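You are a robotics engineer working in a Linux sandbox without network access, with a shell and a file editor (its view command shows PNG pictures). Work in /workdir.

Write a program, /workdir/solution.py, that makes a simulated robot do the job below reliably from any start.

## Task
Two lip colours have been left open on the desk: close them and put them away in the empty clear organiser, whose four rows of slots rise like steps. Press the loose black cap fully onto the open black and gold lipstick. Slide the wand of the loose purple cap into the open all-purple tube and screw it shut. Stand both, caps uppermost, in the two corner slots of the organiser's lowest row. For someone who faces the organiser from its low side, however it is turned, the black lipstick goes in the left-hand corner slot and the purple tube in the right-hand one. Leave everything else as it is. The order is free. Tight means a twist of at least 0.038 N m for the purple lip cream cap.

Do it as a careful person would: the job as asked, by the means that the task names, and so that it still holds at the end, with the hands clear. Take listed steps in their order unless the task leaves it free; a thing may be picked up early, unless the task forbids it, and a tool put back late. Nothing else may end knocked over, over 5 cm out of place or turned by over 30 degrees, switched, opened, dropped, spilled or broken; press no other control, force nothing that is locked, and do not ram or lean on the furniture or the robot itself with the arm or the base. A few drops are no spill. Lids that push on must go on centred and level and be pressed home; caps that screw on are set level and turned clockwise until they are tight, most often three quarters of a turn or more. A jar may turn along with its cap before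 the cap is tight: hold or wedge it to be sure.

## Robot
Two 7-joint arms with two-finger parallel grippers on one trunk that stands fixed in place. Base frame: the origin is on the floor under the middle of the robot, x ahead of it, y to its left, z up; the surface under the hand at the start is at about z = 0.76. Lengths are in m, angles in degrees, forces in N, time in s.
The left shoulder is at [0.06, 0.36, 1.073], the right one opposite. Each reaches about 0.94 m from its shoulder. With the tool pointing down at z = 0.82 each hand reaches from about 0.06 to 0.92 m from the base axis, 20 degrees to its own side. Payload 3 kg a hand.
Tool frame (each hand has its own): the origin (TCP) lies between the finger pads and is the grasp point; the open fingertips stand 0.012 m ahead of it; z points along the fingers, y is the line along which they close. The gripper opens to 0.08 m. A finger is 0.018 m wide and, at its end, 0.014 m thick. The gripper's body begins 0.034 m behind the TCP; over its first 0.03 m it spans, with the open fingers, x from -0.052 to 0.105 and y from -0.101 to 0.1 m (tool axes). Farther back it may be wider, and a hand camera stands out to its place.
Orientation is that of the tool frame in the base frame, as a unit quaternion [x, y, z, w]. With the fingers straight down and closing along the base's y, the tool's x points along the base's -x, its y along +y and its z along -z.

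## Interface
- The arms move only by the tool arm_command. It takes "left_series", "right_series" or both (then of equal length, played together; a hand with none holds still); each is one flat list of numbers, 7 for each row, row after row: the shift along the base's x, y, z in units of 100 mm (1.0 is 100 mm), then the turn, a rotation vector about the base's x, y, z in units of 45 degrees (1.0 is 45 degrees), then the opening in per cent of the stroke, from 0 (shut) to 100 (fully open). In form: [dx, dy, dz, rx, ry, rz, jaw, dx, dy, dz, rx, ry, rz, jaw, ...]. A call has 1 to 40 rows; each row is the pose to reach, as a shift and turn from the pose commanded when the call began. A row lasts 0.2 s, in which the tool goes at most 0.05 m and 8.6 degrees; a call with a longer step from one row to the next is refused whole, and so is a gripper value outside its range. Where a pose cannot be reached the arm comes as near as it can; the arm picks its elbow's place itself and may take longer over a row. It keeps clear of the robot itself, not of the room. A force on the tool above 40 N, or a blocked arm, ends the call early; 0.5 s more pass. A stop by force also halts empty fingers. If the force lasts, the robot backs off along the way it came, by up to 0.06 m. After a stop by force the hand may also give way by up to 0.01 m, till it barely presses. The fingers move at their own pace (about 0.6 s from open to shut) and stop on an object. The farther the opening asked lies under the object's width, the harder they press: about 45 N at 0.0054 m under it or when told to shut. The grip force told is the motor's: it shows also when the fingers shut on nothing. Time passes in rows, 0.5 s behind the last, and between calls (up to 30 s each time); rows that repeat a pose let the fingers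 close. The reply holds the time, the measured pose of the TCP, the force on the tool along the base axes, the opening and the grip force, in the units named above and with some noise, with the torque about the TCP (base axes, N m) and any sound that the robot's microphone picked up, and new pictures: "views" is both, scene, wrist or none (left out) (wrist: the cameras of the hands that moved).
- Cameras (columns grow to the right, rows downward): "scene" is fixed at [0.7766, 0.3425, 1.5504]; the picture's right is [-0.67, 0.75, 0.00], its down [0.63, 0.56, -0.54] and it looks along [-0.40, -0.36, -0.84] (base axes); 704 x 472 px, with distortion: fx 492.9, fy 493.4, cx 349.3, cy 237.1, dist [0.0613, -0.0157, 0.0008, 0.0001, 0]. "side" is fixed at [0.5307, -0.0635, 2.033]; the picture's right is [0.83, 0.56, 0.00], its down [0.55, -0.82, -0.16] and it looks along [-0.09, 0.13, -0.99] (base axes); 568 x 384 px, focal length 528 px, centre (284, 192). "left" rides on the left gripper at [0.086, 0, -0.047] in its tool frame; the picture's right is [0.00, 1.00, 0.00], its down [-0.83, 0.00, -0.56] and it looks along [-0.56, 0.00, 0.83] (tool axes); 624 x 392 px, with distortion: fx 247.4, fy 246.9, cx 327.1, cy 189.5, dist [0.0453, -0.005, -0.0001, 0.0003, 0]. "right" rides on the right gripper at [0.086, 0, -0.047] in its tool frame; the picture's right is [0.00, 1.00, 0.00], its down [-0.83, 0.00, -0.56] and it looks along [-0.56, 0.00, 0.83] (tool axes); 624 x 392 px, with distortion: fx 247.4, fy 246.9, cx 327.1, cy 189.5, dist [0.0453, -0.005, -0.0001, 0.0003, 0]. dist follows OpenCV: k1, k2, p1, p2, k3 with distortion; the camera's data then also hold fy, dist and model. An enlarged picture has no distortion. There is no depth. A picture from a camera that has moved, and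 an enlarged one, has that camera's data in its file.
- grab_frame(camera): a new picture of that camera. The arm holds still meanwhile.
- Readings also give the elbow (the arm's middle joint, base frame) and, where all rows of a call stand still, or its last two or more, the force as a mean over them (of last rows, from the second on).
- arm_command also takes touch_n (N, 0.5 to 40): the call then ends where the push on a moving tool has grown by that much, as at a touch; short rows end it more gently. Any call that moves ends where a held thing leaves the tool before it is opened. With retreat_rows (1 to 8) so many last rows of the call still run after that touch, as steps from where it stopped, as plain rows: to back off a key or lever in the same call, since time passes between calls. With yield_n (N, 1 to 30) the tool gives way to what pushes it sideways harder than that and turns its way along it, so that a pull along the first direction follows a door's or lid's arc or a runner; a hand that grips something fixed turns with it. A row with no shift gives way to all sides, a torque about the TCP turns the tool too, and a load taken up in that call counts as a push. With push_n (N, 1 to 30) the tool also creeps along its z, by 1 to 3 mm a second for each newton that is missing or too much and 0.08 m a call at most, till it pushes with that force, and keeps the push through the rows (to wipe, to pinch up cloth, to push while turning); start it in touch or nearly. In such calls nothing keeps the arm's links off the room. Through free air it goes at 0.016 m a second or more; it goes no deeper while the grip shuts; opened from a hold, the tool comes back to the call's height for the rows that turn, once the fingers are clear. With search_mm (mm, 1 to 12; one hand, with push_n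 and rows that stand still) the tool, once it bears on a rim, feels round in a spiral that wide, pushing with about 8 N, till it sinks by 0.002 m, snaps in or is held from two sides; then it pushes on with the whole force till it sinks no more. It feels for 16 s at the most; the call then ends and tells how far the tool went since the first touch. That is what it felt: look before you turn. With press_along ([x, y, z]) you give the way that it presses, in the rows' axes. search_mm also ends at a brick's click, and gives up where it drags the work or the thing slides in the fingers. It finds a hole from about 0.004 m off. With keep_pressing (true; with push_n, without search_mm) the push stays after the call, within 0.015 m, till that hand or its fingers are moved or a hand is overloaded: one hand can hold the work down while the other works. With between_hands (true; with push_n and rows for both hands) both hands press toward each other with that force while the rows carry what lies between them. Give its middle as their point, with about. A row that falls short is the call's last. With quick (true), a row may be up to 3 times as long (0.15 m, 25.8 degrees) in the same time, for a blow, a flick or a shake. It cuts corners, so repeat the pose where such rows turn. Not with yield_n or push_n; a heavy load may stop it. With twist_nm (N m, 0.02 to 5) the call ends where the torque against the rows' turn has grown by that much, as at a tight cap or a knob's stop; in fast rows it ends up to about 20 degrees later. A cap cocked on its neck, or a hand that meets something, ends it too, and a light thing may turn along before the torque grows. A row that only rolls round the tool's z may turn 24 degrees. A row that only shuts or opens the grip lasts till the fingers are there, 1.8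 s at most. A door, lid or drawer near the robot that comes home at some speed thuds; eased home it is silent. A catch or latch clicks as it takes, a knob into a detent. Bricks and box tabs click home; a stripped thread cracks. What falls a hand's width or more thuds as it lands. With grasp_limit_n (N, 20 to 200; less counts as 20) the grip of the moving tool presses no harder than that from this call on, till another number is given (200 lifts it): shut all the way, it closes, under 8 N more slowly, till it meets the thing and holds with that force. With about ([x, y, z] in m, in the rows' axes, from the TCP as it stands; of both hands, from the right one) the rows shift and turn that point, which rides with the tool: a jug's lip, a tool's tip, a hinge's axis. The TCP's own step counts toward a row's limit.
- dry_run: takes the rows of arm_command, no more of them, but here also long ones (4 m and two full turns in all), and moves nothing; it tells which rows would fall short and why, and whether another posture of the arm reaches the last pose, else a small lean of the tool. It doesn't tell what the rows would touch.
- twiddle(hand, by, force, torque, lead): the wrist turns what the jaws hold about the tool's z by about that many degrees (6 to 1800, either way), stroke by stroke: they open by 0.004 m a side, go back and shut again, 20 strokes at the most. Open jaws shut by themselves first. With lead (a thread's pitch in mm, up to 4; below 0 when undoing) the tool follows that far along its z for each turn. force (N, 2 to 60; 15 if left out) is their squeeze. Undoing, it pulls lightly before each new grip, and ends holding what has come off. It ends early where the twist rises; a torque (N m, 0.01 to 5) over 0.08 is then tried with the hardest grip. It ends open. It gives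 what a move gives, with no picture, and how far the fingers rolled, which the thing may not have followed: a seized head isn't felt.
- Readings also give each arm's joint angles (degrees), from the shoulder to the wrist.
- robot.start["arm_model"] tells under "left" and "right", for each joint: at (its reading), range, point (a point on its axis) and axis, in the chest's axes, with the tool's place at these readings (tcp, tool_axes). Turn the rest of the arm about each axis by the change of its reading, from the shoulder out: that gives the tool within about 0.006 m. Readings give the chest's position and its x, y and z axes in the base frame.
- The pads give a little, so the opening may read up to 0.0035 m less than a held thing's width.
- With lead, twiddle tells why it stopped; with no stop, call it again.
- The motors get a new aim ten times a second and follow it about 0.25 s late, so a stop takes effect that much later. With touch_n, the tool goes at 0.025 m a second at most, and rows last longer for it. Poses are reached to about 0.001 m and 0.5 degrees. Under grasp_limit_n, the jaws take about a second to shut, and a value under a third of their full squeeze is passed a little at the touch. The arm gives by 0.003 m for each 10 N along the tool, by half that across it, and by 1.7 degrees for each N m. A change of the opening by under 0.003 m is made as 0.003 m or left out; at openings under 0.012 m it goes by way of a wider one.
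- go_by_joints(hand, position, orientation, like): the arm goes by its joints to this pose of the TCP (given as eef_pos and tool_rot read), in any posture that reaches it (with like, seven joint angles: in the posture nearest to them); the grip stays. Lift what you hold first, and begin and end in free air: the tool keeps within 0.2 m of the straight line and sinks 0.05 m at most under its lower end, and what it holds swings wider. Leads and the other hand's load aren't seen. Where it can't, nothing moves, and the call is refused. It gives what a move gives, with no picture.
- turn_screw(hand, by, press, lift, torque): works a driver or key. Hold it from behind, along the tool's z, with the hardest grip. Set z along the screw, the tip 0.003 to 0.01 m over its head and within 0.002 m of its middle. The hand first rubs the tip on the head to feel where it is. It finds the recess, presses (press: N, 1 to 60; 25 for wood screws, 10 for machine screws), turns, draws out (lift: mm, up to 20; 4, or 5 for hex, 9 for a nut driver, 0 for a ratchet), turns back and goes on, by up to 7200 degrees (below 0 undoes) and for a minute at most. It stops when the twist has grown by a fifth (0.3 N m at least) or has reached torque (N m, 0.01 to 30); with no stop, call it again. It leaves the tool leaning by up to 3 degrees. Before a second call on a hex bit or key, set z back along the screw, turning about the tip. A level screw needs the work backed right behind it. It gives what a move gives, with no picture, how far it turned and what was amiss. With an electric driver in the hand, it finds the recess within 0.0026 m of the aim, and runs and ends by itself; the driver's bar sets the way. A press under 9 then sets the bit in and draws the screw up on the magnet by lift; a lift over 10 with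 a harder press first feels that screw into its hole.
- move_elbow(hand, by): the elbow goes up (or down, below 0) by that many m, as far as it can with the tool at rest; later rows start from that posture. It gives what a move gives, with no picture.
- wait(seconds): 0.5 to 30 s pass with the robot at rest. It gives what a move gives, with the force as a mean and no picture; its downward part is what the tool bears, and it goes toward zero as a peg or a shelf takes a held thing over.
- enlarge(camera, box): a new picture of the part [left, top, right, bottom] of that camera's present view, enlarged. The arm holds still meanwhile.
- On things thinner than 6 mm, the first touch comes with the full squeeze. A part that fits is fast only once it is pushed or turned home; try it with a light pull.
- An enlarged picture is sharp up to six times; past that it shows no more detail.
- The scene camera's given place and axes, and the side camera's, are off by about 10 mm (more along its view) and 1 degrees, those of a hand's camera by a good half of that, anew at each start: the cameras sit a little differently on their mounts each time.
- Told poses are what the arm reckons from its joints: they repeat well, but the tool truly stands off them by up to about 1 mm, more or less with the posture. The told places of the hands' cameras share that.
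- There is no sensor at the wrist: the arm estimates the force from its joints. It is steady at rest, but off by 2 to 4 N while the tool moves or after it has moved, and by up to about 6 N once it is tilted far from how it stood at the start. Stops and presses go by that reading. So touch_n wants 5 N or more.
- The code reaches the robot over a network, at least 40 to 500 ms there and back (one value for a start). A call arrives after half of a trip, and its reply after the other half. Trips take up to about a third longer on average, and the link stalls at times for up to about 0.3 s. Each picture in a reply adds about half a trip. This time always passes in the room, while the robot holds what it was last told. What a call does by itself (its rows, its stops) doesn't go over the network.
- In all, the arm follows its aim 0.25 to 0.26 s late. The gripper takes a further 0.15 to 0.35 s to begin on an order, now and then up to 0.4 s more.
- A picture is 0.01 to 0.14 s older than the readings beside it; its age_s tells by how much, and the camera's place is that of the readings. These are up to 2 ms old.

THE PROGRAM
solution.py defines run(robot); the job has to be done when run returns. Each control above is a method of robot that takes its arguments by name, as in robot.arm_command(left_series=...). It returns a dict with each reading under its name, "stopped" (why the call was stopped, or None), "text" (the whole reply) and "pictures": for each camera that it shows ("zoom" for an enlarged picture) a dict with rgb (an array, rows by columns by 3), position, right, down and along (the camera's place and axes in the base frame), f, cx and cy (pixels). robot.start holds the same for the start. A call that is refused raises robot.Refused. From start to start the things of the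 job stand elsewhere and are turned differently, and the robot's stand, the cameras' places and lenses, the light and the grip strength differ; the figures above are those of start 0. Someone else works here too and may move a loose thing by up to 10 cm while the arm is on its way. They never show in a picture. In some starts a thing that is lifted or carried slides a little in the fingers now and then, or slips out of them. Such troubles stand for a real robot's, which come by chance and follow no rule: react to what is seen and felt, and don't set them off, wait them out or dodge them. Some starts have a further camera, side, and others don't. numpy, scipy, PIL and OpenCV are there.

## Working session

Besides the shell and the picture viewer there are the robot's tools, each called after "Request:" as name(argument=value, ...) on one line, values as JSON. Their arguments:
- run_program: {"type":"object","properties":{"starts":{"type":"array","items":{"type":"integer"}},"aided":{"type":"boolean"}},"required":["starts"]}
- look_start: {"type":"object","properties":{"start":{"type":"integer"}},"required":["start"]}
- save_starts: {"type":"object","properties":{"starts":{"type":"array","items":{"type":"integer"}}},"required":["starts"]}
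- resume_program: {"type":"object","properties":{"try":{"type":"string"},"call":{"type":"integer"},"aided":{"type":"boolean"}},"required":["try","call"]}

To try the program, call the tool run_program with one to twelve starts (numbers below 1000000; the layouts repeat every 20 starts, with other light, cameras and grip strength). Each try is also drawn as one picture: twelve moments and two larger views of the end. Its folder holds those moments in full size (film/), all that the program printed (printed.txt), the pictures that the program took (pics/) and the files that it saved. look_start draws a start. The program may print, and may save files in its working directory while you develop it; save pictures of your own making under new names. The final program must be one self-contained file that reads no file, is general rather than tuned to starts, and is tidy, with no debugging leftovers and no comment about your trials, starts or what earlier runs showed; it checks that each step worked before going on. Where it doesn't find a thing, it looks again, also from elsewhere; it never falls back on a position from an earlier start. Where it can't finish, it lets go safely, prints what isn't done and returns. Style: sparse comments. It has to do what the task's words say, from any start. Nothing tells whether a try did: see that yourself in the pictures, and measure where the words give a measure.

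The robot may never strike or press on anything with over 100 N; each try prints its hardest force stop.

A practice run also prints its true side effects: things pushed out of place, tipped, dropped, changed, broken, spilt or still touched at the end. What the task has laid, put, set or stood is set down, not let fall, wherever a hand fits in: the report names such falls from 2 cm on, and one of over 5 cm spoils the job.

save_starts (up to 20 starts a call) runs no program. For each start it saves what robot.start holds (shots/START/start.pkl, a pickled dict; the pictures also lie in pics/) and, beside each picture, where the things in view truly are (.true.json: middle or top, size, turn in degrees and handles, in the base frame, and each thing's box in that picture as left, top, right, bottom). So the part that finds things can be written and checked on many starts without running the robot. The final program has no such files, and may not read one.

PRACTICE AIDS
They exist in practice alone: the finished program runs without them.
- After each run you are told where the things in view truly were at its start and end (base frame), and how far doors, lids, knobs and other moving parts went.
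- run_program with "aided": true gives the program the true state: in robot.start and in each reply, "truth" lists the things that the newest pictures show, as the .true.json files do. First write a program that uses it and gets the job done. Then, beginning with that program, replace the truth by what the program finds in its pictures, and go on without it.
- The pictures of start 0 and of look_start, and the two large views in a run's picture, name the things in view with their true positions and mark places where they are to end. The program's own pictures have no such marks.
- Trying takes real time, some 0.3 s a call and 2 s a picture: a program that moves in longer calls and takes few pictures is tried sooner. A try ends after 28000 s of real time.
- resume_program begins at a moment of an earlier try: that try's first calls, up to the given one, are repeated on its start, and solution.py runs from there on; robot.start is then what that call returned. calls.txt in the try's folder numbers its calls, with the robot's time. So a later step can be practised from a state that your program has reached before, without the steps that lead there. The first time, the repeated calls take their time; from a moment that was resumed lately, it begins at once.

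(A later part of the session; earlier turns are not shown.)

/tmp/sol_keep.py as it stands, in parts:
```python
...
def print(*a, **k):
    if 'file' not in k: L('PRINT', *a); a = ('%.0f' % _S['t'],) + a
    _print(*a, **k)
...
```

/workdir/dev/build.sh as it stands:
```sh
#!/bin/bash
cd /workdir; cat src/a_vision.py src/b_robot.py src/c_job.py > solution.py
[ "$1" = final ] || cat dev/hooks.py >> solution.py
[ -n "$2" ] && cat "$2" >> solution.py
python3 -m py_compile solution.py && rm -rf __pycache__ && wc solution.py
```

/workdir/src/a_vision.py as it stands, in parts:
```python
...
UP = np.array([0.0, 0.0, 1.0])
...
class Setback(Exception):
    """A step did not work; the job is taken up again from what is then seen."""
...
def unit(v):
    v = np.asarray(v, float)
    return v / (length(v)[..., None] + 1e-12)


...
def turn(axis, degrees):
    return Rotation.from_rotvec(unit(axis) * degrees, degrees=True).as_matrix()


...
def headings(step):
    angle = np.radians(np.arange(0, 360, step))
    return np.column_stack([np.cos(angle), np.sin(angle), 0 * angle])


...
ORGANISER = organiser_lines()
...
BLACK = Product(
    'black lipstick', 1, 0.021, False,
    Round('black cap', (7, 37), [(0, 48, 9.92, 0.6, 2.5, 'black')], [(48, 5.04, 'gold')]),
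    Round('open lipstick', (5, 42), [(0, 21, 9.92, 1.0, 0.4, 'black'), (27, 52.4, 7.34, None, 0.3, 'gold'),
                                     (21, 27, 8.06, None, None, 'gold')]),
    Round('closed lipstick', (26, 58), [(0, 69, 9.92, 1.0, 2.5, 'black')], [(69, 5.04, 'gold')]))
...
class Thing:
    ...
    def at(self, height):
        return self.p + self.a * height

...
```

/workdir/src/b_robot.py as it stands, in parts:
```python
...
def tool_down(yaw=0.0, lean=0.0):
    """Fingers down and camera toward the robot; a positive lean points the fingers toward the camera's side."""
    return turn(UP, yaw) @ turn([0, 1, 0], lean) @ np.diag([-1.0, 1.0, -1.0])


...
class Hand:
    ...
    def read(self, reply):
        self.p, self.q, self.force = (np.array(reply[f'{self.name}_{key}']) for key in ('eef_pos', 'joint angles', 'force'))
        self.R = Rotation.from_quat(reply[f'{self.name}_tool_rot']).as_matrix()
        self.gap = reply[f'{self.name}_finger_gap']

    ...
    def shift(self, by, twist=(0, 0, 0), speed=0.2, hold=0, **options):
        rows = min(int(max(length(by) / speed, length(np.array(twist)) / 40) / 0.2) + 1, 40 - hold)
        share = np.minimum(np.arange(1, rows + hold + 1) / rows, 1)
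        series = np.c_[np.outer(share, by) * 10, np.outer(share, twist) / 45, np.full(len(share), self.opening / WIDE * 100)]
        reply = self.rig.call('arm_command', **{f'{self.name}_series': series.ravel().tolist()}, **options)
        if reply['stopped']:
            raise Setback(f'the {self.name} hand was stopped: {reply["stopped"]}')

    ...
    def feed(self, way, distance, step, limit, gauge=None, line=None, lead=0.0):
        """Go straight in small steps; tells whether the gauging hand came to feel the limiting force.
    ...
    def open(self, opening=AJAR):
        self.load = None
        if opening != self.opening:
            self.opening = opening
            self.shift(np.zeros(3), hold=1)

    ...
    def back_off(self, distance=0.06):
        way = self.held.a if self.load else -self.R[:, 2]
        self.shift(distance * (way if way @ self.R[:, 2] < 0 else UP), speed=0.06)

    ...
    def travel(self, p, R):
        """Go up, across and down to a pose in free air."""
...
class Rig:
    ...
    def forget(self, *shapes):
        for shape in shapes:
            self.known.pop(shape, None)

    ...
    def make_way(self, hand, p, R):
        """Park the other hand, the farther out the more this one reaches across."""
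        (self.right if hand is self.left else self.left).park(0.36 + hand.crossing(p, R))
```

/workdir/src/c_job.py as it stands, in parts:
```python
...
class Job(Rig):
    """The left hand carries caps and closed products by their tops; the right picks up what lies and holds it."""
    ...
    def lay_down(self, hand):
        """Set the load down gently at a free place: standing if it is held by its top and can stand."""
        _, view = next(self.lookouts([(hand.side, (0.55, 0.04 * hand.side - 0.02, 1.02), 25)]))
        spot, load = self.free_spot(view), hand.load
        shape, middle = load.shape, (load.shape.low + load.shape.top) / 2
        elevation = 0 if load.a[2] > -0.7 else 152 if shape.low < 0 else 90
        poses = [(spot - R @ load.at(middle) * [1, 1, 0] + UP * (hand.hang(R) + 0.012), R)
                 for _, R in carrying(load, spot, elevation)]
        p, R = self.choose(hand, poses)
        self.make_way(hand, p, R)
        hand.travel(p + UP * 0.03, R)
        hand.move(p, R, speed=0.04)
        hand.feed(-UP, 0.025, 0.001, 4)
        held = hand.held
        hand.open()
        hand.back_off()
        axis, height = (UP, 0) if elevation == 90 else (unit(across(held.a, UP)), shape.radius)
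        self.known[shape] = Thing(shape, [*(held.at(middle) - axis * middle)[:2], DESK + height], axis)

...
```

Request:
run_program(starts=[1,8,13,16], aided=true)

```text
start 1: the program ran to its end; ended at 590 s after 511 calls; force stops 1, the hardest at 40 N; side effects: none; picture: runs/024_start1/film.png
truly, at the start (base frame, m): black lipstick middle [0.548, 0.164, 0.773], turned -66.0 degrees; front row first slot top [0.603, 0.043, 0.763], turned -90.0 degrees; purple lip cream middle [0.437, -0.12, 0.768], turned -90.0 degrees; front row sixth slot top [0.603, -0.082, 0.763], turned -90.0 degrees; highlighter middle [0.644, 0.252, 0.767], turned 92.0 degrees; black lipstick sleeve middle [0.548, 0.164, 0.8], turned to -0.0 degrees (shut 0.0, open 360.0); highlighter middle [0.65, 0.226, 0.767], turned 87.0 degrees; black lipstick bullet middle [0.548, 0.164, 0.799], slid to -0.0 (shut 0.0, open 0.011); sponge middle [0.57, 0.37, 0.773]; green highlighter cap middle [0.69, 0.253, 0.767], turned 92.0 degrees; highlighter middle [0.656, 0.2, 0.767], turned 82.0 degrees; pink highlighter cap middle [0.696, 0.223, 0.767], turned 87.0 degrees; yellow highlighter cap middle [0.701, 0.193, 0.767], turned 82.0 degrees; small white dish middle [0.73, 0.37, 0.775], turned -90.0 degrees; black lipstick cap middle [0.45, 0.18, 0.784], turned -90.0 degrees; white earphone case lid middle [0.8, 0.175, 0.781], turned to -0.0 degrees (shut 0.0, open 115.0)
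truly, at the end (base frame, m): black lipstick middle [0.603, 0.044, 0.776], turned 112.0 degrees; front row first slot top [0.603, 0.043, 0.763], turned -90.0 degrees; purple lip cream middle [0.603, -0.083, 0.8], turned 40.0 degrees; front row sixth slot top [0.603, -0.082, 0.763], turned -90.0 degrees; sponge middle [0.57, 0.37, 0.773]; pink-cap lip gloss cap middle [0.684, -0.34, 0.767], turned 86.0 degrees; highlighter middle [0.644, 0.252, 0.767], turned 92.0 degrees; flower-cap lip gloss cap middle [0.65, -0.427, 0.767], turned 16.0 degrees; frosted-cap lip tint cap middle [0.703, -0.358, 0.769], turned 86.0 degrees; highlighter middle [0.65, 0.226, 0.767], turned 87.0 degrees; short pink black-cap lip gloss cap middle [0.698, -0.322, 0.768], turned 83.0 degrees; coral and pink lip tint middle [0.67, -0.435, 0.768], turned -161.0 degrees; long red black-cap lip gloss cap middle [0.715, -0.308, 0.768], turned 83.0 degrees; pale pink lemon-print lip gloss cap middle [0.641, -0.486, 0.769], turned 76.0 degrees; flower-cap lip gloss middle [0.656, -0.448, 0.767], turned 16.0 degrees; highlighter middle [0.656, 0.2, 0.767], turned 82.0 degrees
truly, parts that move: black lipstick sleeve turns from 0 (shut) to 360 (open) degrees: -0 at the start, -0 to -0 on the way, -0 at the end; black lipstick bullet slides from 0 (shut) to 11 (open) mm: -0 at the start, -0 to -0 on the way, -0 at the end; white earphone case lid turns from 0 (shut) to 115 (open) degrees: -0 at the start, -0 to -0 on the way, -0 at the end
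78 INJECT drop black lipstick [-0.44 -0.36  0.82]
82 black lipstick: the closed lipstick slipped out of the left hand
142 black lipstick: the closed lipstick had to be moved to a free place first
379 INJECT drop purple lip cream [-0.24 -0.52  0.82]
382 purple lip cream: the closed tube slipped out of the left hand
439 purple lip cream: the left hand was stopped: stopped in row 1 (left hand): the force on the tool passed its limit at 40 N (the readings are from after the stop); the commanded pose is now the measured one
468 purple lip cream: the closed tube slipped out of the right hand
501 purple lip cream: the closed tube slipped out of the right hand
590 Both are closed and stand in their slots.

start 8: the program ran to its end; ended at 505 s after 340 calls; force stops 0; side effects: none; picture: runs/024_start8/film.png
truly, at the start (base frame, m): black lipstick middle [0.657, 0.317, 0.773], turned 4.0 degrees; front row first slot top [0.703, 0.092, 0.763], turned -90.0 degrees; purple lip cream middle [0.537, -0.07, 0.768], turned -90.0 degrees; front row sixth slot top [0.702, -0.033, 0.763], turned -90.0 degrees; purple lip cream cap middle [0.507, -0.17, 0.768], turned -90.0 degrees; black lipstick sleeve middle [0.657, 0.317, 0.8], turned to -0.0 degrees (shut 0.0, open 360.0); black lipstick bullet middle [0.657, 0.317, 0.799], slid to -0.0 (shut 0.0, open 0.011); black lipstick cap middle [0.55, 0.23, 0.784], turned -90.0 degrees; sponge middle [0.67, 0.42, 0.773]; clear lipstick organiser middle [0.74, 0.03, 0.791], turned -90.0 degrees; pink-cap lip gloss cap middle [0.784, -0.29, 0.767], turned 86.0 degrees; crusted cream lip oil cap middle [0.809, -0.215, 0.768], turned 81.0 degrees; crusted white lip tint cap middle [0.811, -0.234, 0.766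], turned 82.0 degrees; short pink black-cap lip gloss cap middle [0.797, -0.273, 0.768], turned 83.0 degrees; long red black-cap lip gloss cap middle [0.815, -0.258, 0.768], turned 83.0 degrees; highlighter middle [0.745, 0.302, 0.767], turned 92.0 degrees
truly, at the end (base frame, m): black lipstick middle [0.703, 0.093, 0.776], turned -173.0 degrees; front row first slot top [0.703, 0.092, 0.763], turned -90.0 degrees; purple lip cream middle [0.703, -0.033, 0.8], turned 54.0 degrees; front row sixth slot top [0.703, -0.033, 0.763], turned -90.0 degrees; sponge middle [0.67, 0.42, 0.773]; highlighter middle [0.745, 0.302, 0.767], turned 92.0 degrees; flower-cap lip gloss cap middle [0.75, -0.377, 0.767], turned 15.0 degrees; highlighter middle [0.75, 0.276, 0.767], turned 87.0 degrees; pale pink lemon-print lip gloss cap middle [0.741, -0.436, 0.769], turned 76.0 degrees; pink-cap lip gloss cap middle [0.784, -0.29, 0.767], turned 86.0 degrees; highlighter middle [0.756, 0.25, 0.767], turned 82.0 degrees; flower-cap lip gloss middle [0.756, -0.399, 0.767], turned 15.0 degrees; coral and pink lip tint middle [0.77, -0.385, 0.768], turned -161.0 degrees; frosted-cap lip tint cap middle [0.803, -0.308, 0.769], turned 86.0 degrees; pale pink lemon-print lip gloss middle [0.761, -0.441, 0.769], turned 76.0 degrees; short pink black-cap lip gloss cap middle [0.797, -0.273, 0.768], turned 83.0 degrees
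truly, parts that move: black lipstick sleeve turns from 0 (shut) to 360 (open) degrees: -0 at the start, -0 to -0 on the way, -0 at the end; black lipstick bullet slides from 0 (shut) to 11 (open) mm: -0 at the start, -0 to -0 on the way, -0 at the end; white earphone case lid turns from 0 (shut) to 115 (open) degrees: -0 at the start, -0 to -0 on the way, -0 at the end
91 INJECT drop black lipstick [ 0.29 -0.5   0.81]
95 black lipstick: the closed lipstick slipped out of the left hand
161 black lipstick: the closed lipstick had to be moved to a free place first
450 purple lip cream: the left arm did not get where it should
504 Both are closed and stand in their slots.

start 13: the program ran to its end; ended at 430 s after 346 calls; force stops 0; side effects: none; picture: runs/024_start13/film.png
truly, at the start (base frame, m): black lipstick middle [0.412, 0.046, 0.773], turned -135.0 degrees; front row first slot top [0.603, 0.093, 0.763], turned -90.0 degrees; purple lip cream middle [0.437, -0.07, 0.768], turned -90.0 degrees; front row sixth slot top [0.603, -0.032, 0.763], turned -90.0 degrees; pink-cap lip gloss cap middle [0.684, -0.29, 0.767], turned 86.0 degrees; short pink black-cap lip gloss cap middle [0.698, -0.272, 0.768], turned 83.0 degrees; crusted cream lip oil cap middle [0.709, -0.215, 0.768], turned 81.0 degrees; crusted white lip tint cap middle [0.711, -0.234, 0.766], turned 82.0 degrees; long red black-cap lip gloss cap middle [0.715, -0.258, 0.768], turned 83.0 degrees; frosted-cap lip tint cap middle [0.703, -0.308, 0.769], turned 86.0 degrees; purple lip cream cap middle [0.407, -0.17, 0.768], turned -90.0 degrees; highlighter middle [0.644, 0.302, 0.767], turned 92.0 degrees; highlighter middle [0.65, 0.276, 0.767], turned 87.0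 degrees; highlighter middle [0.656, 0.25, 0.767], turned 82.0 degrees; black lipstick cap middle [0.45, 0.23, 0.784], turned -90.0 degrees; flower-cap lip gloss cap middle [0.65, -0.377, 0.767], turned 16.0 degrees
truly, at the end (base frame, m): black lipstick middle [0.603, 0.092, 0.776], turned -133.0 degrees; front row first slot top [0.603, 0.092, 0.763], turned -90.0 degrees; purple lip cream middle [0.601, -0.033, 0.8], turned 80.0 degrees; front row sixth slot top [0.603, -0.033, 0.763], turned -90.0 degrees; sponge middle [0.57, 0.42, 0.773]; highlighter middle [0.644, 0.302, 0.767], turned 92.0 degrees; flower-cap lip gloss cap middle [0.65, -0.377, 0.767], turned 16.0 degrees; highlighter middle [0.65, 0.276, 0.767], turned 87.0 degrees; pink-cap lip gloss cap middle [0.684, -0.29, 0.767], turned 86.0 degrees; pale pink lemon-print lip gloss cap middle [0.641, -0.436, 0.769], turned 76.0 degrees; highlighter middle [0.656, 0.25, 0.767], turned 82.0 degrees; flower-cap lip gloss middle [0.656, -0.398, 0.767], turned 16.0 degrees; frosted-cap lip tint cap middle [0.703, -0.308, 0.769], turned 86.0 degrees; coral and pink lip tint middle [0.67, -0.385, 0.768], turned -161.0 degrees; short pink black-cap lip gloss cap middle [0.698, -0.272, 0.768], turned 83.0 degrees; pale pink lemon-print lip gloss middle [0.661, -0.441, 0.769], turned 76.0 degrees
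truly, parts that move: black lipstick sleeve turns from 0 (shut) to 360 (open) degrees: -0 at the start, -0 to -0 on the way, -0 at the end; black lipstick bullet slides from 0 (shut) to 11 (open) mm: -0 at the start, -0 to -0 on the way, -0 at the end; white earphone case lid turns from 0 (shut) to 115 (open) degrees: -0 at the start, -0 to -0 on the way, -0 at the end
73 INJECT drop black lipstick [-0.32  0.47  0.82]
77 black lipstick: the closed lipstick slipped out of the left hand
331 INJECT drop purple lip cream [0.17 0.54 0.83]
334 purple lip cream: the closed tube slipped out of the left hand
430 Both are closed and stand in their slots.

start 16: the program ran to its end; ended at 543 s after 346 calls; force stops 0; side effects: none; picture: runs/024_start16/film.png
truly, at the start (base frame, m): black lipstick middle [0.453, 0.246, 0.773], turned -169.0 degrees; front row first slot top [0.653, 0.092, 0.763], turned -90.0 degrees; purple lip cream middle [0.487, -0.07, 0.768], turned -90.0 degrees; front row sixth slot top [0.652, -0.033, 0.763], turned -90.0 degrees; black lipstick cap middle [0.5, 0.23, 0.784], turned -90.0 degrees; black lipstick sleeve middle [0.453, 0.246, 0.8], turned to -0.0 degrees (shut 0.0, open 360.0); highlighter middle [0.695, 0.302, 0.767], turned 92.0 degrees; highlighter middle [0.7, 0.276, 0.767], turned 87.0 degrees; sponge middle [0.62, 0.42, 0.773]; highlighter middle [0.706, 0.25, 0.767], turned 82.0 degrees; green highlighter cap middle [0.74, 0.303, 0.767], turned 92.0 degrees; pink highlighter cap middle [0.746, 0.273, 0.767], turned 87.0 degrees; purple lip cream cap middle [0.457, -0.17, 0.768], turned -90.0 degrees; yellow highlighter cap middle [0.751, 0.243, 0.767], turned 82.0 degrees; small white dish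 middle [0.78, 0.42, 0.775], turned -90.0 degrees; pink-cap lip gloss cap middle [0.734, -0.29, 0.767], turned 86.0 degrees
truly, at the end (base frame, m): black lipstick middle [0.653, 0.092, 0.776], turned -49.0 degrees; front row first slot top [0.653, 0.092, 0.763], turned -90.0 degrees; purple lip cream middle [0.653, -0.033, 0.8], turned -120.0 degrees; front row sixth slot top [0.653, -0.033, 0.763], turned -90.0 degrees; sponge middle [0.62, 0.42, 0.773]; highlighter middle [0.695, 0.302, 0.767], turned 92.0 degrees; flower-cap lip gloss cap middle [0.7, -0.377, 0.767], turned 15.0 degrees; highlighter middle [0.7, 0.276, 0.767], turned 87.0 degrees; pale pink lemon-print lip gloss cap middle [0.691, -0.436, 0.769], turned 76.0 degrees; pink-cap lip gloss cap middle [0.734, -0.29, 0.767], turned 86.0 degrees; highlighter middle [0.706, 0.25, 0.767], turned 82.0 degrees; flower-cap lip gloss middle [0.706, -0.399, 0.767], turned 15.0 degrees; coral and pink lip tint middle [0.72, -0.385, 0.768], turned -161.0 degrees; frosted-cap lip tint cap middle [0.753, -0.308, 0.769], turned 86.0 degrees; pale pink lemon-print lip gloss middle [0.711, -0.441, 0.769], turned 76.0 degrees; short pink black-cap lip gloss cap middle [0.747, -0.273, 0.768], turned 83.0 degrees
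truly, parts that move: black lipstick sleeve turns from 0 (shut) to 360 (open) degrees: -0 at the start, -0 to -0 on the way, -0 at the end; black lipstick bullet slides from 0 (shut) to 11 (open) mm: -0 at the start, -0 to -0 on the way, 0 at the end; top left drawer unit drawer slides from 0 (shut) to 485 (open) mm: -0 at the start, -0 to -0 on the way, -0 at the end; white earphone case lid turns from 0 (shut) to 115 (open) degrees: -0 at the start, -0 to -0 on the way, -0 at the end
94 INJECT drop black lipstick [-0.48 -0.32  0.82]
98 black lipstick: the closed lipstick slipped out of the left hand
415 INJECT drop purple lip cream [-0.3  -0.48  0.82]
419 purple lip cream: the closed tube slipped out of the left hand
542 Both are closed and stand in their slots.
```

```bash
cd /workdir; for d in runs/024_start*; do echo == $d; grep -B3 -A1 " seam " $d/dev.log | grep "seam\|truth\|look" | cut -c1-150; done
```

```text
== runs/024_start1
 100.1 c105 look 31 r tell_ends
 100.1 c105   seam closed lipstick p[522.7  18.  768.8] a[-0.766, -0.643, 0.004] q0.85/0.91 0.0661
 100.1 c105   seam closed lipstick p[469.9 -26.3 769.1] a[0.766, 0.643, -0.004] q1.00/0.00 0.0059
 395.5 c329 look 70 r tell_ends
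 395.5 c329   seam closed tube p[541.7 152.3 768.2] a[-0.409, -0.913, -0.001] q0.77/0.94 0.1895
 395.5 c329   seam closed tube p[501.1  61.8 768.1] a[0.409, 0.913, 0.001] q1.00/0.00 0.0169
 449.5 c382 look 82 r tell_ends
 449.5 c382   seam closed tube p[521.1 -58.8 767.7] a[-1.0, 0.008, -0.002] q0.80/0.83 0.2745
 449.5 c382   seam closed tube p[421.9 -58.  767.5] a[1.0, -0.008, 0.002] q1.00/0.00 0.0124
 476.2 c409 look 93 r tell_ends
 476.2 c409   seam closed tube p[449.8   7.5 768. ] a[0.68, -0.733, 0.002] q0.71/1.00 0.0110
 476.2 c409   seam closed tube p[517.3 -65.2 768.2] a[-0.68, 0.733, -0.002] q1.00/0.00 0.3129
 509.2 c442 look 105 r tell_ends
 509.2 c442   seam closed tube p[422.4  42.6 766.6] a[1.0, 0.001, 0.008] q0.79/0.89 0.0207
 509.2 c442   seam closed tube p[521.6  42.7 767.3] a[-1.0, -0.001, -0.008] q1.00/0.00 0.3114
== runs/024_start13
  85.8 c90 look 21 l tell_ends
  85.8 c90   seam closed lipstick p[479.6 181.6 769.2] a[0.531, -0.848, 0.0] q0.99/0.94 0.0084
  85.8 c90   seam closed lipstick p[516.2 123.2 769.3] a[-0.531, 0.848, -0.0] q1.00/0.00 0.0780
 346.2 c275 look 57 r tell_ends
 346.2 c275   seam closed tube p[516.1 155.1 768.3] a[-0.311, -0.95, 0.0] q0.69/0.94 0.0198
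 346.2 c275   seam closed tube p[485.3  60.8 768.3] a[0.311, 0.95, -0.0] q1.00/0.00 0.1572
== runs/024_start16
 109.2 c87 look 20 l tell_ends
 109.2 c87   seam closed lipstick p[427.4  75.3 769.1] a[0.738, 0.674, 0.004] q0.60/0.96 0.0032
 109.2 c87   seam closed lipstick p[478.3 121.9 769.4] a[-0.738, -0.674, -0.004] q1.00/0.00 0.0947
 433.2 c276 look 56 r tell_ends
 433.2 c276   seam closed tube p[496.1  41.1 768. ] a[-0.523, -0.852, 0.002] q0.79/1.00 0.2338
 433.2 c276   seam closed tube p[444.3 -43.5 768.2] a[0.523, 0.852, -0.002] q1.00/0.00 0.0063
== runs/024_start8
 104.5 c93 look 24 l tell_ends
 104.5 c93   seam closed lipstick p[479.2 161.5 769.3] a[0.472, -0.882, 0.009] q0.64/0.83 0.1025
 104.5 c93   seam closed lipstick p[511.7 100.6 769.9] a[-0.472, 0.882, -0.009] q1.00/0.00 0.0044
```

```bash
cd /workdir; awk '/INJECT drop purple/{n++} n>=1' runs/024_start1/dev.log | grep -v "best purple cap\|best open tube\|scan" | sed -e 's/ j7 [-0-9.]*//' | cut -c1-230 | head -120
```

```text
 378.9 c311 PRINT INJECT drop purple lip cream [-0.24 -0.52  0.82]
 380.8 c312    . 5 l [536.9 141.  889.1] g 0.0365 Fl [0.1, 0.4, 0.4] Fr [0.0, -1.6, -0.4] <module><_run_code
 382.5 c313    . 4 l [536.9 141.  889.1] g 0.0 Fl [0.1, 0.2, 0.6] Fr [0.0, -1.6, -0.3] _fput<<module>
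 382.5 c313 PRINT purple lip cream: the closed tube slipped out of the left hand
 382.5 c313 >> recover
 383.9 c314    . 2 l [536.9 141.  889.1] g 0.0358 Fl [0.0, 0.2, 0.4] Fr [-0.1, -1.5, -0.2] open<recover
 385.4 c315    . 5 l [521.7 109.2 938.7] g 0.0358 Fl [-2.1, 2.2, 0.1] Fr [0.3, -1.3, -0.2] back_off<recover
 385.4 c315 >> locate_organiser
 385.4 c315 >> locate purple lip cream
 389.0 c316    . 15 l [480.5 330.5 949.5] g 0.0358 Fl [1.5, -1.8, -1.2] Fr [1.2, -0.9, -0.2] move<travel<park<make_way<lookouts
 390.0 c317    . 2 l [479.8 329.6 950.6] g 0.0358 Fl [1.7, -1.1, -1.2] Fr [1.1, -0.7, -0.2] move<travel<park<make_way<lookouts
 392.0 c318    . 2 r [ 480.3 -329.2  949.9] g 0.08 Fl [1.5, -1.1, -1.2] Fr [1.0, -0.7, -0.2] open<lookouts<locate
 394.5 c319    . 6 r [ 519.9 -200.1 1020. ] g 0.08 Fl [1.4, 0.1, -1.3] Fr [-1.9, -1.6, 0.0] move<travel<lookouts<locate
 395.5 c320    . 2 r [ 519.9 -200.  1020. ] g 0.08 Fl [1.5, 0.1, -1.4] Fr [-1.8, -0.6, -0.6] move<travel<lookouts<locate
 395.5 c321   truth purple lip cream ([0.525, 0.119, 0.769], -24.0, 90)
 395.5 c321   truth purple lip cream cap ([0.517, 0.099, 0.769], -24.0, 90)
 395.5 c321 look 62 r lookouts
 395.5 c322   best closed tube p[541.3 152.  768.2] a[-0.408, -0.913, 0.001] q0.79/0.77 others 0.02 0.03 0.02 0.61 0.59 0.22
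 395.5 c329 look 70 r tell_ends
 395.5 c329   best closed tube p[541.7 152.3 768.2] a[-0.409, -0.913, -0.001] q0.77/0.94 others 0.72
 395.5 c329   seam closed tube p[541.7 152.3 768.2] a[-0.409, -0.913, -0.001] q0.77/0.94 0.1895
 395.5 c329   seam closed tube p[501.1  61.8 768.1] a[0.409, 0.913, 0.001] q1.00/0.00 0.0169
 395.5 c329 >> present closed tube
 395.5 c329 >> grasp right closed tube 
 395.5 c329 >> grasp left closed tube 
 401.4 c330    . 6 r [ 480.  -330.6  950.5] g 0.08 Fl [-0.1, -0.5, -1.5] Fr [0.3, -0.4, -0.9] move<travel<park<make_way<grasp
 402.3 c331    . 2 r [ 480.4 -329.8  949.3] g 0.08 Fl [0.0, -0.3, -1.4] Fr [-1.2, -0.9, -0.9] move<travel<park<make_way<grasp
 404.7 c332    . 9 l [539.7 147.  858.8] g 0.0358 Fl [-0.3, -1.7, 0.0] Fr [1.2, -0.5, -0.9] move<travel<grasp<bring_near
 405.6 c333    . 2 l [538.8 147.  849. ] g 0.0358 Fl [-0.4, -2.1, 1.3] Fr [-0.3, -1.1, -0.1] move<travel<grasp<bring_near
 405.6 c334 look 71 l refresh
 405.6 c334   best closed tube p[541.2 152.6 768.1] a[-0.41, -0.912, -0.001] q0.77/0.87 others 0.67 0.67
 407.2 c335    . 4 l [538.6 147.  801.9] g 0.0358 Fl [0.7, -0.8, 0.8] Fr [-0.7, -1.4, -0.8] move<grasp<bring_near<present
 407.2 c336 look 72 l refresh
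 407.2 c336   best closed tube p[541.  151.9 768. ] a[-0.41, -0.912, -0.002] q0.65/0.85 others 0.55 0.55
 408.3 c337    . 2 l [538.7 146.1 798.5] g 0.0358 Fl [0.6, -0.5, 1.3] Fr [-0.7, -1.4, -0.7] move<settle<grasp<bring_near
 410.2 c338    . 7 l [538.6 146.  773.1] g 0.0358 Fl [0.4, -1.4, 2.6] Fr [-0.7, -1.4, -0.7] move<creep<grasp<bring_near
 411.6 c339    . 2 l [538.6 146.1 773.1] g 0.016 Fl [0.5, -1.5, 2.7] Fr [-0.7, -1.4, -0.7] grip<grasp<bring_near<present
 411.6 c339   keep left closed tube p[-6.3  0.   5.1] a[1.0, 0.0, 0.003] q1.00/0.00
 411.6 c339 >> lay_down left
 412.4 c340    . 1 r [ 479.6 -339.9  949.9] g 0.08 Fl [0.7, -1.3, 1.9] Fr [-0.2, -0.4, -1.4] move<travel<park<make_way<lookouts
 413.3 c341    . 2 r [ 480.7 -340.9  950. ] g 0.08 Fl [0.8, -1.7, 1.8] Fr [-1.0, -0.2, -0.5] move<travel<park<make_way<lookouts
 414.5 c342    . 3 l [538.  146.7 864.9] g 0.016 Fl [0.6, -1.5, -1.2] Fr [-0.4, -1.6, -0.9] move<travel<lookouts<lay_down
 416.9 c343    . 9 l [ 550.6   20.5 1019.8] g 0.016 Fl [2.0, -0.7, -2.4] Fr [-0.8, -0.2, -0.9] move<travel<lookouts<lay_down
 417.8 c344    . 2 l [ 549.5   19.7 1019.2] g 0.016 Fl [2.4, -0.5, -2.3] Fr [-1.3, -0.2, -1.4] move<travel<lookouts<lay_down
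 417.8 c345   truth purple lip cream ([0.52, 0.021, 1.028], -102.0, 65)
 417.8 c345   truth purple lip cream cap ([0.501, 0.021, 1.037], -154.0, 65)
 417.8 c345 look 73 l lookouts
 418.9 c346    . 2 r [ 479.7 -420.3  949.8] g 0.08 Fl [2.3, -0.6, -2.4] Fr [-0.6, -1.0, -0.4] move<travel<park<make_way<lay_down
 419.9 c347    . 2 r [ 480.  -419.3  950.3] g 0.08 Fl [2.4, -0.6, -2.4] Fr [-1.2, -0.3, 0.4] move<travel<park<make_way<lay_down
 421.6 c348    . 5 l [513.6 -60.8 864.2] g 0.016 Fl [0.5, -0.5, -0.6] Fr [-1.0, -1.0, -0.8] move<travel<lay_down<bring_near
 423.0 c349    . 4 l [513.3 -59.9 814.4] g 0.016 Fl [-1.5, 1.4, 0.3] Fr [-0.5, -1.0, -0.5] move<travel<lay_down<bring_near
 424.5 c350    . 4 l [513.4 -59.6 785.7] g 0.016 Fl [-0.4, 0.2, 0.8] Fr [-0.5, -1.0, -0.5] move<lay_down<bring_near<present
 425.2 c351    . 1 l [513.5 -59.6 784.4] g 0.016 Fl [-0.4, -0.5, 0.8] Fr [-0.6, -1.1, -0.6] feed<lay_down<bring_near
 426.0 c352    . 1 l [513.6 -59.7 783.3] g 0.016 Fl [0.1, -0.5, 0.5] Fr [-0.5, -1.2, -0.6] feed<lay_down<bring_near
 426.7 c353    . 1 l [513.4 -59.3 782.2] g 0.016 Fl [0.1, -0.1, 0.0] Fr [-0.5, -1.0, -0.6] feed<lay_down<bring_near
 428.2 c354    . 1 l [513.7 -59.7 783.1] g 0.016 Fl [0.0, 0.1, -0.9] Fr [-0.5, -1.1, -0.6] feed<lay_down<bring_near
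 428.9 c355    . 1 l [513.5 -59.7 781.8] g 0.016 Fl [-0.3, 0.5, -1.0] Fr [-0.4, -1.1, -0.6] feed<lay_down<bring_near
 429.7 c356    . 1 l [513.6 -59.5 780.8] g 0.016 Fl [-0.2, 0.3, -0.7] Fr [-0.4, -1.1, -0.7] feed<lay_down<bring_near
 430.4 c357    . 1 l [513.6 -59.7 779.5] g 0.016 Fl [-0.4, 0.1, -0.2] Fr [-0.4, -1.1, -0.6] feed<lay_down<bring_near
 431.2 c358    . 1 l [513.6 -59.5 778.5] g 0.016 Fl [-0.4, -0.1, 0.1] Fr [-0.5, -1.0, -0.6] feed<lay_down<bring_near
 431.9 c359    . 1 l [513.7 -59.7 777.4] g 0.016 Fl [-0.7, -0.1, 0.1] Fr [-0.5, -1.0, -0.6] feed<lay_down<bring_near
 432.8 c360    . 1 l [513.7 -59.6 776.2] g 0.016 Fl [-0.7, 0.0, 0.4] Fr [-0.5, -1.0, -0.7] feed<lay_down<bring_near
 433.6 c361    . 1 l [513.7 -59.7 775.1] g 0.016 Fl [-1.1, -0.1, 0.6] Fr [-0.4, -1.0, -0.7] feed<lay_down<bring_near
 434.3 c362    . 1 l [513.8 -59.7 774.1] g 0.016 Fl [-0.8, -0.3, 0.9] Fr [-0.5, -1.0, -0.6] feed<lay_down<bring_near
 435.8 c363    . 1 l [513.7 -59.6 773.2] g 0.016 Fl [-1.0, 0.2, 0.6] Fr [-0.5, -1.0, -0.6] feed<lay_down<bring_near
 436.6 c364    . 1 l [513.7 -59.7 772.8] g 0.016 Fl [-1.1, 0.1, 2.4] Fr [-0.5, -1.0, -0.5] feed<lay_down<bring_near
 437.3 c365    . 1 l [513.7 -59.7 772.8] g 0.016 Fl [-2.0, 1.2, 5.4] Fr [-0.5, -1.0, -0.6] feed<lay_down<bring_near
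 438.0 c366    . 1 l [513.8 -59.7 772.8] g 0.016 Fl [-1.3, 0.6, 3.5] Fr [-0.5, -0.9, -0.5] feed<lay_down<bring_near
 438.0 c366 << feed True
 439.0 c367    . 2 l [513.5 -59.6 772.1] g 0.0362 Fl [-2.3, 0.1, 1.0] Fr [-0.4, -1.3, -0.7] open<lay_down<bring_near<present stops so far: 1, the hardest at 40 N stopped in row 1 (left hand): the force on the tool passed its limit
 439.0 c367 PRINT purple lip cream: the left hand was stopped: stopped in row 1 (left hand): the force on the tool passed its limit at 40 N (the readings are from after the stop); the commanded pose is now the measured one
 439.0 c367 >> recover
 440.8 c368    . 6 l [513.8 -59.7 832.4] g 0.0362 Fl [0.4, 0.5, -0.9] Fr [-0.8, -0.9, -1.4] back_off<recover stops so far: 1, the hardest at 40 N
 440.8 c368 >> locate_organiser
 440.8 c368 >> locate purple lip cream
 441.5 c369    . 1 l [513.4 -59.2 858.5] g 0.0362 Fl [0.4, -0.8, -0.6] Fr [0.5, -0.2, -1.5] move<travel<park<make_way<lookouts stops so far: 1, the hardest at 40 N
 445.1 c370    . 11 l [480.8 328.6 950.4] g 0.0362 Fl [1.2, 0.4, 0.0] Fr [-1.2, -0.6, -1.5] move<travel<park<make_way<lookouts stops so far: 1, the hardest at 40 N
 446.8 c371    . 2 l [479.8 331.3 950.5] g 0.0362 Fl [0.8, -1.3, 0.7] Fr [-2.0, -0.1, -1.2] move<travel<park<make_way<lookouts stops so far: 1, the hardest at 40 N
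 448.6 c372    . 6 r [ 520.3 -200.2 1019.5] g 0.08 Fl [-0.2, -0.4, 0.2] Fr [-1.1, -2.5, 0.2] move<travel<lookouts<locate stops so far: 1, the hardest at 40 N
 449.5 c373    . 2 r [ 519.4 -199.8 1020.4] g 0.08 Fl [-0.5, -1.1, 0.0] Fr [-1.9, -0.9, -0.1] move<travel<lookouts<locate stops so far: 1, the hardest at 40 N
 449.5 c374   truth purple lip cream ([0.483, -0.059, 0.769], -91.0, 90)
 449.5 c374   truth purple lip cream cap ([0.462, -0.058, 0.769], -90.0, 90)
 449.5 c374 look 74 r lookouts
 449.5 c375   best closed tube p[521.  -59.  768.1] a[-1.0, 0.008, -0.002] q0.77/0.76 others 0.00 0.00 0.01 0.58 0.56
 449.5 c382 look 82 r tell_ends
 449.5 c382   best closed tube p[521.1 -58.8 767.7] a[-1.0, 0.008, -0.002] q0.80/0.83 others 0.66
 449.5 c382   seam closed tube p[521.1 -58.8 767.7] a[-1.0, 0.008, -0.002] q0.80/0.83 0.2745
 449.5 c382   seam closed tube p[421.9 -58.  767.5] a[1.0, -0.008, 0.002] q1.00/0.00 0.0124
 449.5 c382 >> present closed tube
 449.5 c382 >> grasp right closed tube 
 454.5 c383    . 2 r [ 519.4 -199.8 1020.3] g 0.0355 Fl [-0.7, -1.2, 0.0] Fr [-1.9, -0.9, -0.1] open<grasp<present stops so far: 1, the hardest at 40 N
 456.3 c384    . 6 r [518.3 -59.1 861.8] g 0.0355 Fl [-1.2, -1.2, -0.4] Fr [-1.4, -1.4, 0.1] move<travel<grasp<present stops so far: 1, the hardest at 40 N
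 457.3 c385    . 2 r [519.  -58.8 841.1] g 0.0355 Fl [-1.1, -0.5, 0.1] Fr [0.3, -0.6, 0.1] move<travel<grasp<present stops so far: 1, the hardest at 40 N
 457.3 c386 look 83 r refresh
 457.3 c386   best closed tube p[520.4 -59.  768. ] a[-1.0, 0.01, -0.002] q0.76/0.87 others 0.67 0.66
 458.8 c387    . 4 r [493.9 -58.3 800. ] g 0.0355 Fl [-1.2, -0.3, -0.1] Fr [-2.1, -1.3, 0.0] move<grasp<present stops so far: 1, the hardest at 40 N
 458.8 c388 look 84 r refresh
 458.8 c388   best closed tube p[520.4 -59.1 767.9] a[-1.0, 0.011, 0.004] q0.79/0.92 others 0.72 0.73
 460.0 c389    . 2 r [493.2 -58.8 797.5] g 0.0355 Fl [-1.1, -0.3, -0.1] Fr [-0.8, -1.0, 0.4] move<settle<grasp<present stops so far: 1, the hardest at 40 N
 461.9 c390    . 7 r [480.9 -58.6 775.8] g 0.0355 Fl [-1.5, -0.4, 0.2] Fr [-0.4, -1.4, -0.4] move<creep<grasp<present stops so far: 1, the hardest at 40 N
 463.2 c391    . 2 r [481.  -58.6 775.8] g 0.0157 Fl [-1.3, -0.4, 0.1] Fr [0.2, -1.8, -0.4] grip<grasp<present stops so far: 1, the hardest at 40 N
 463.2 c391   keep right closed tube p[-38.    0.  -13.1] a[0.865, -0.0, 0.502] q1.00/0.00
 464.1 c392    . 1 l [480.  354.1 950. ] g 0.0362 Fl [0.6, -1.1, 0.7] Fr [1.0, -1.9, -0.6] move<travel<park<make_way<present stops so far: 1, the hardest at 40 N
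 465.0 c393    . 2 l [479.9 354.3 950.1] g 0.0362 Fl [0.3, -0.9, 1.0] Fr [0.6, -1.9, -0.6] move<travel<park<make_way<present stops so far: 1, the hardest at 40 N
 466.4 c394    . 4 r [480.6 -58.6 921.8] g 0.0157 Fl [0.5, -0.6, 0.2] Fr [-1.8, -1.6, 0.1] move<travel<present stops so far: 1, the hardest at 40 N
 468.5 c395    . 15 r [486.8 -29.8 934.7] g 0.0 Fl [0.4, -0.7, -0.7] Fr [0.7, -1.2, 0.5] move<travel<present heard: thud stops so far: 1, the hardest at 40 N stopped in row 8 (right hand): the held thing left the tool; the command
 468.5 c395 PRINT purple lip cream: the closed tube slipped out of the right hand
 468.5 c395 >> recover
 470.0 c396    . 2 r [487.  -29.9 934.3] g 0.0358 Fl [0.5, -1.1, -0.7] Fr [1.6, 0.5, 0.7] open<recover stops so far: 1, the hardest at 40 N
 471.8 c397    . 6 r [524.6 -67.2 962.4] g 0.0358 Fl [0.4, -1.0, -0.8] Fr [1.2, 0.0, 1.2] back_off<recover stops so far: 1, the hardest at 40 N
 471.8 c397 >> locate_organiser
 471.8 c397 >> locate purple lip cream
 473.3 c398    . 2 r [524.6 -67.2 962.5] g 0.08 Fl [0.4, -1.2, -0.8] Fr [1.1, -0.2, 1.0] open<lookouts<locate stops so far: 1, the hardest at 40 N
 475.3 c399    . 7 r [ 520.6 -200.6 1019.9] g 0.08 Fl [0.6, -1.1, -0.5] Fr [-0.7, -1.7, -0.5] move<travel<lookouts<locate stops so far: 1, the hardest at 40 N
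 476.2 c400    . 2 r [ 519.9 -199.8 1019.8] g 0.08 Fl [0.9, -1.0, -0.4] Fr [-1.0, -2.0, -0.6] move<travel<lookouts<locate stops so far: 1, the hardest at 40 N
 476.2 c401   truth purple lip cream ([0.492, -0.038, 0.769], -137.0, 90)
 476.2 c401 look 85 r lookouts
 476.2 c402   best closed tube p[449.6   7.6 768.1] a[0.68, -0.734, 0.003] q0.71/0.95 others 0.00 0.02 0.00 0.68 0.65 0.22
 476.2 c409 look 93 r tell_ends
 476.2 c409   best closed tube p[449.8   7.5 768. ] a[0.68, -0.733, 0.002] q0.71/1.00 others 0.71
```

```bash
cd /workdir; python3 - <<'E'
p='src/c_job.py'; s=open(p).read()
s=s.replace("hand.feed(-UP, 0.025, 0.001, 4)","hand.feed(-UP, 0.025 if elevation == 90 else 0.009, 0.001, 4)")
open(p,'w').write(s)
E
cat > dev/faults3.py <<'E'


# ======== injected faults (dev only): lipstick knocked over, things believed elsewhere
_G = {}
def _rng(self): return _G.setdefault('rng', np.random.default_rng(int(abs(self.robot.start['left_eef_pos'][0]) * 1e4) + 5))
_grasp0 = Job.grasp
def _fgrasp(self, hand, shape, grips):
    if 'knock' not in _G:
        _G['knock'] = 1; rng = _rng(self); left = self.left
        for s in [BLACK.body] + [BLACK.cap] * (rng.random() < 0.5):
            t = self.known[s]; d = unit([rng.uniform(-0.3, 0.6), -1, 0]); R = tool_down(0); p = t.at(0.054) - 0.04 * d
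            self.make_way(left, p, R); left.open(0.0); left.travel(p, R); left.shift(0.06 * d, speed=0.06); left.back_off()
            print('INJECT knock', s.name)
        self.forget(BLACK.cap); raise Setback('injected')
    return _grasp0(self, hand, shape, grips)
Job.grasp = _fgrasp
_put0 = Job.put_away
def _fput(self, product):
    if product.name not in _G:
        _G[product.name] = 1; rng = _rng(self); t = self.known[ORGANISER]
        d = headings(10)[rng.integers(36)] * rng.uniform(0.005, 0.05); t.p = t.p + d; t.a = turn(UP, rng.uniform(-10, 10)) @ t.a; print('INJECT move organiser', d.round(3))
    return _put0(self, product)
Job.put_away = _fput
E
dev/build.sh dev dev/faults3.py
```

```text
 1418  8284 68056 solution.py
```

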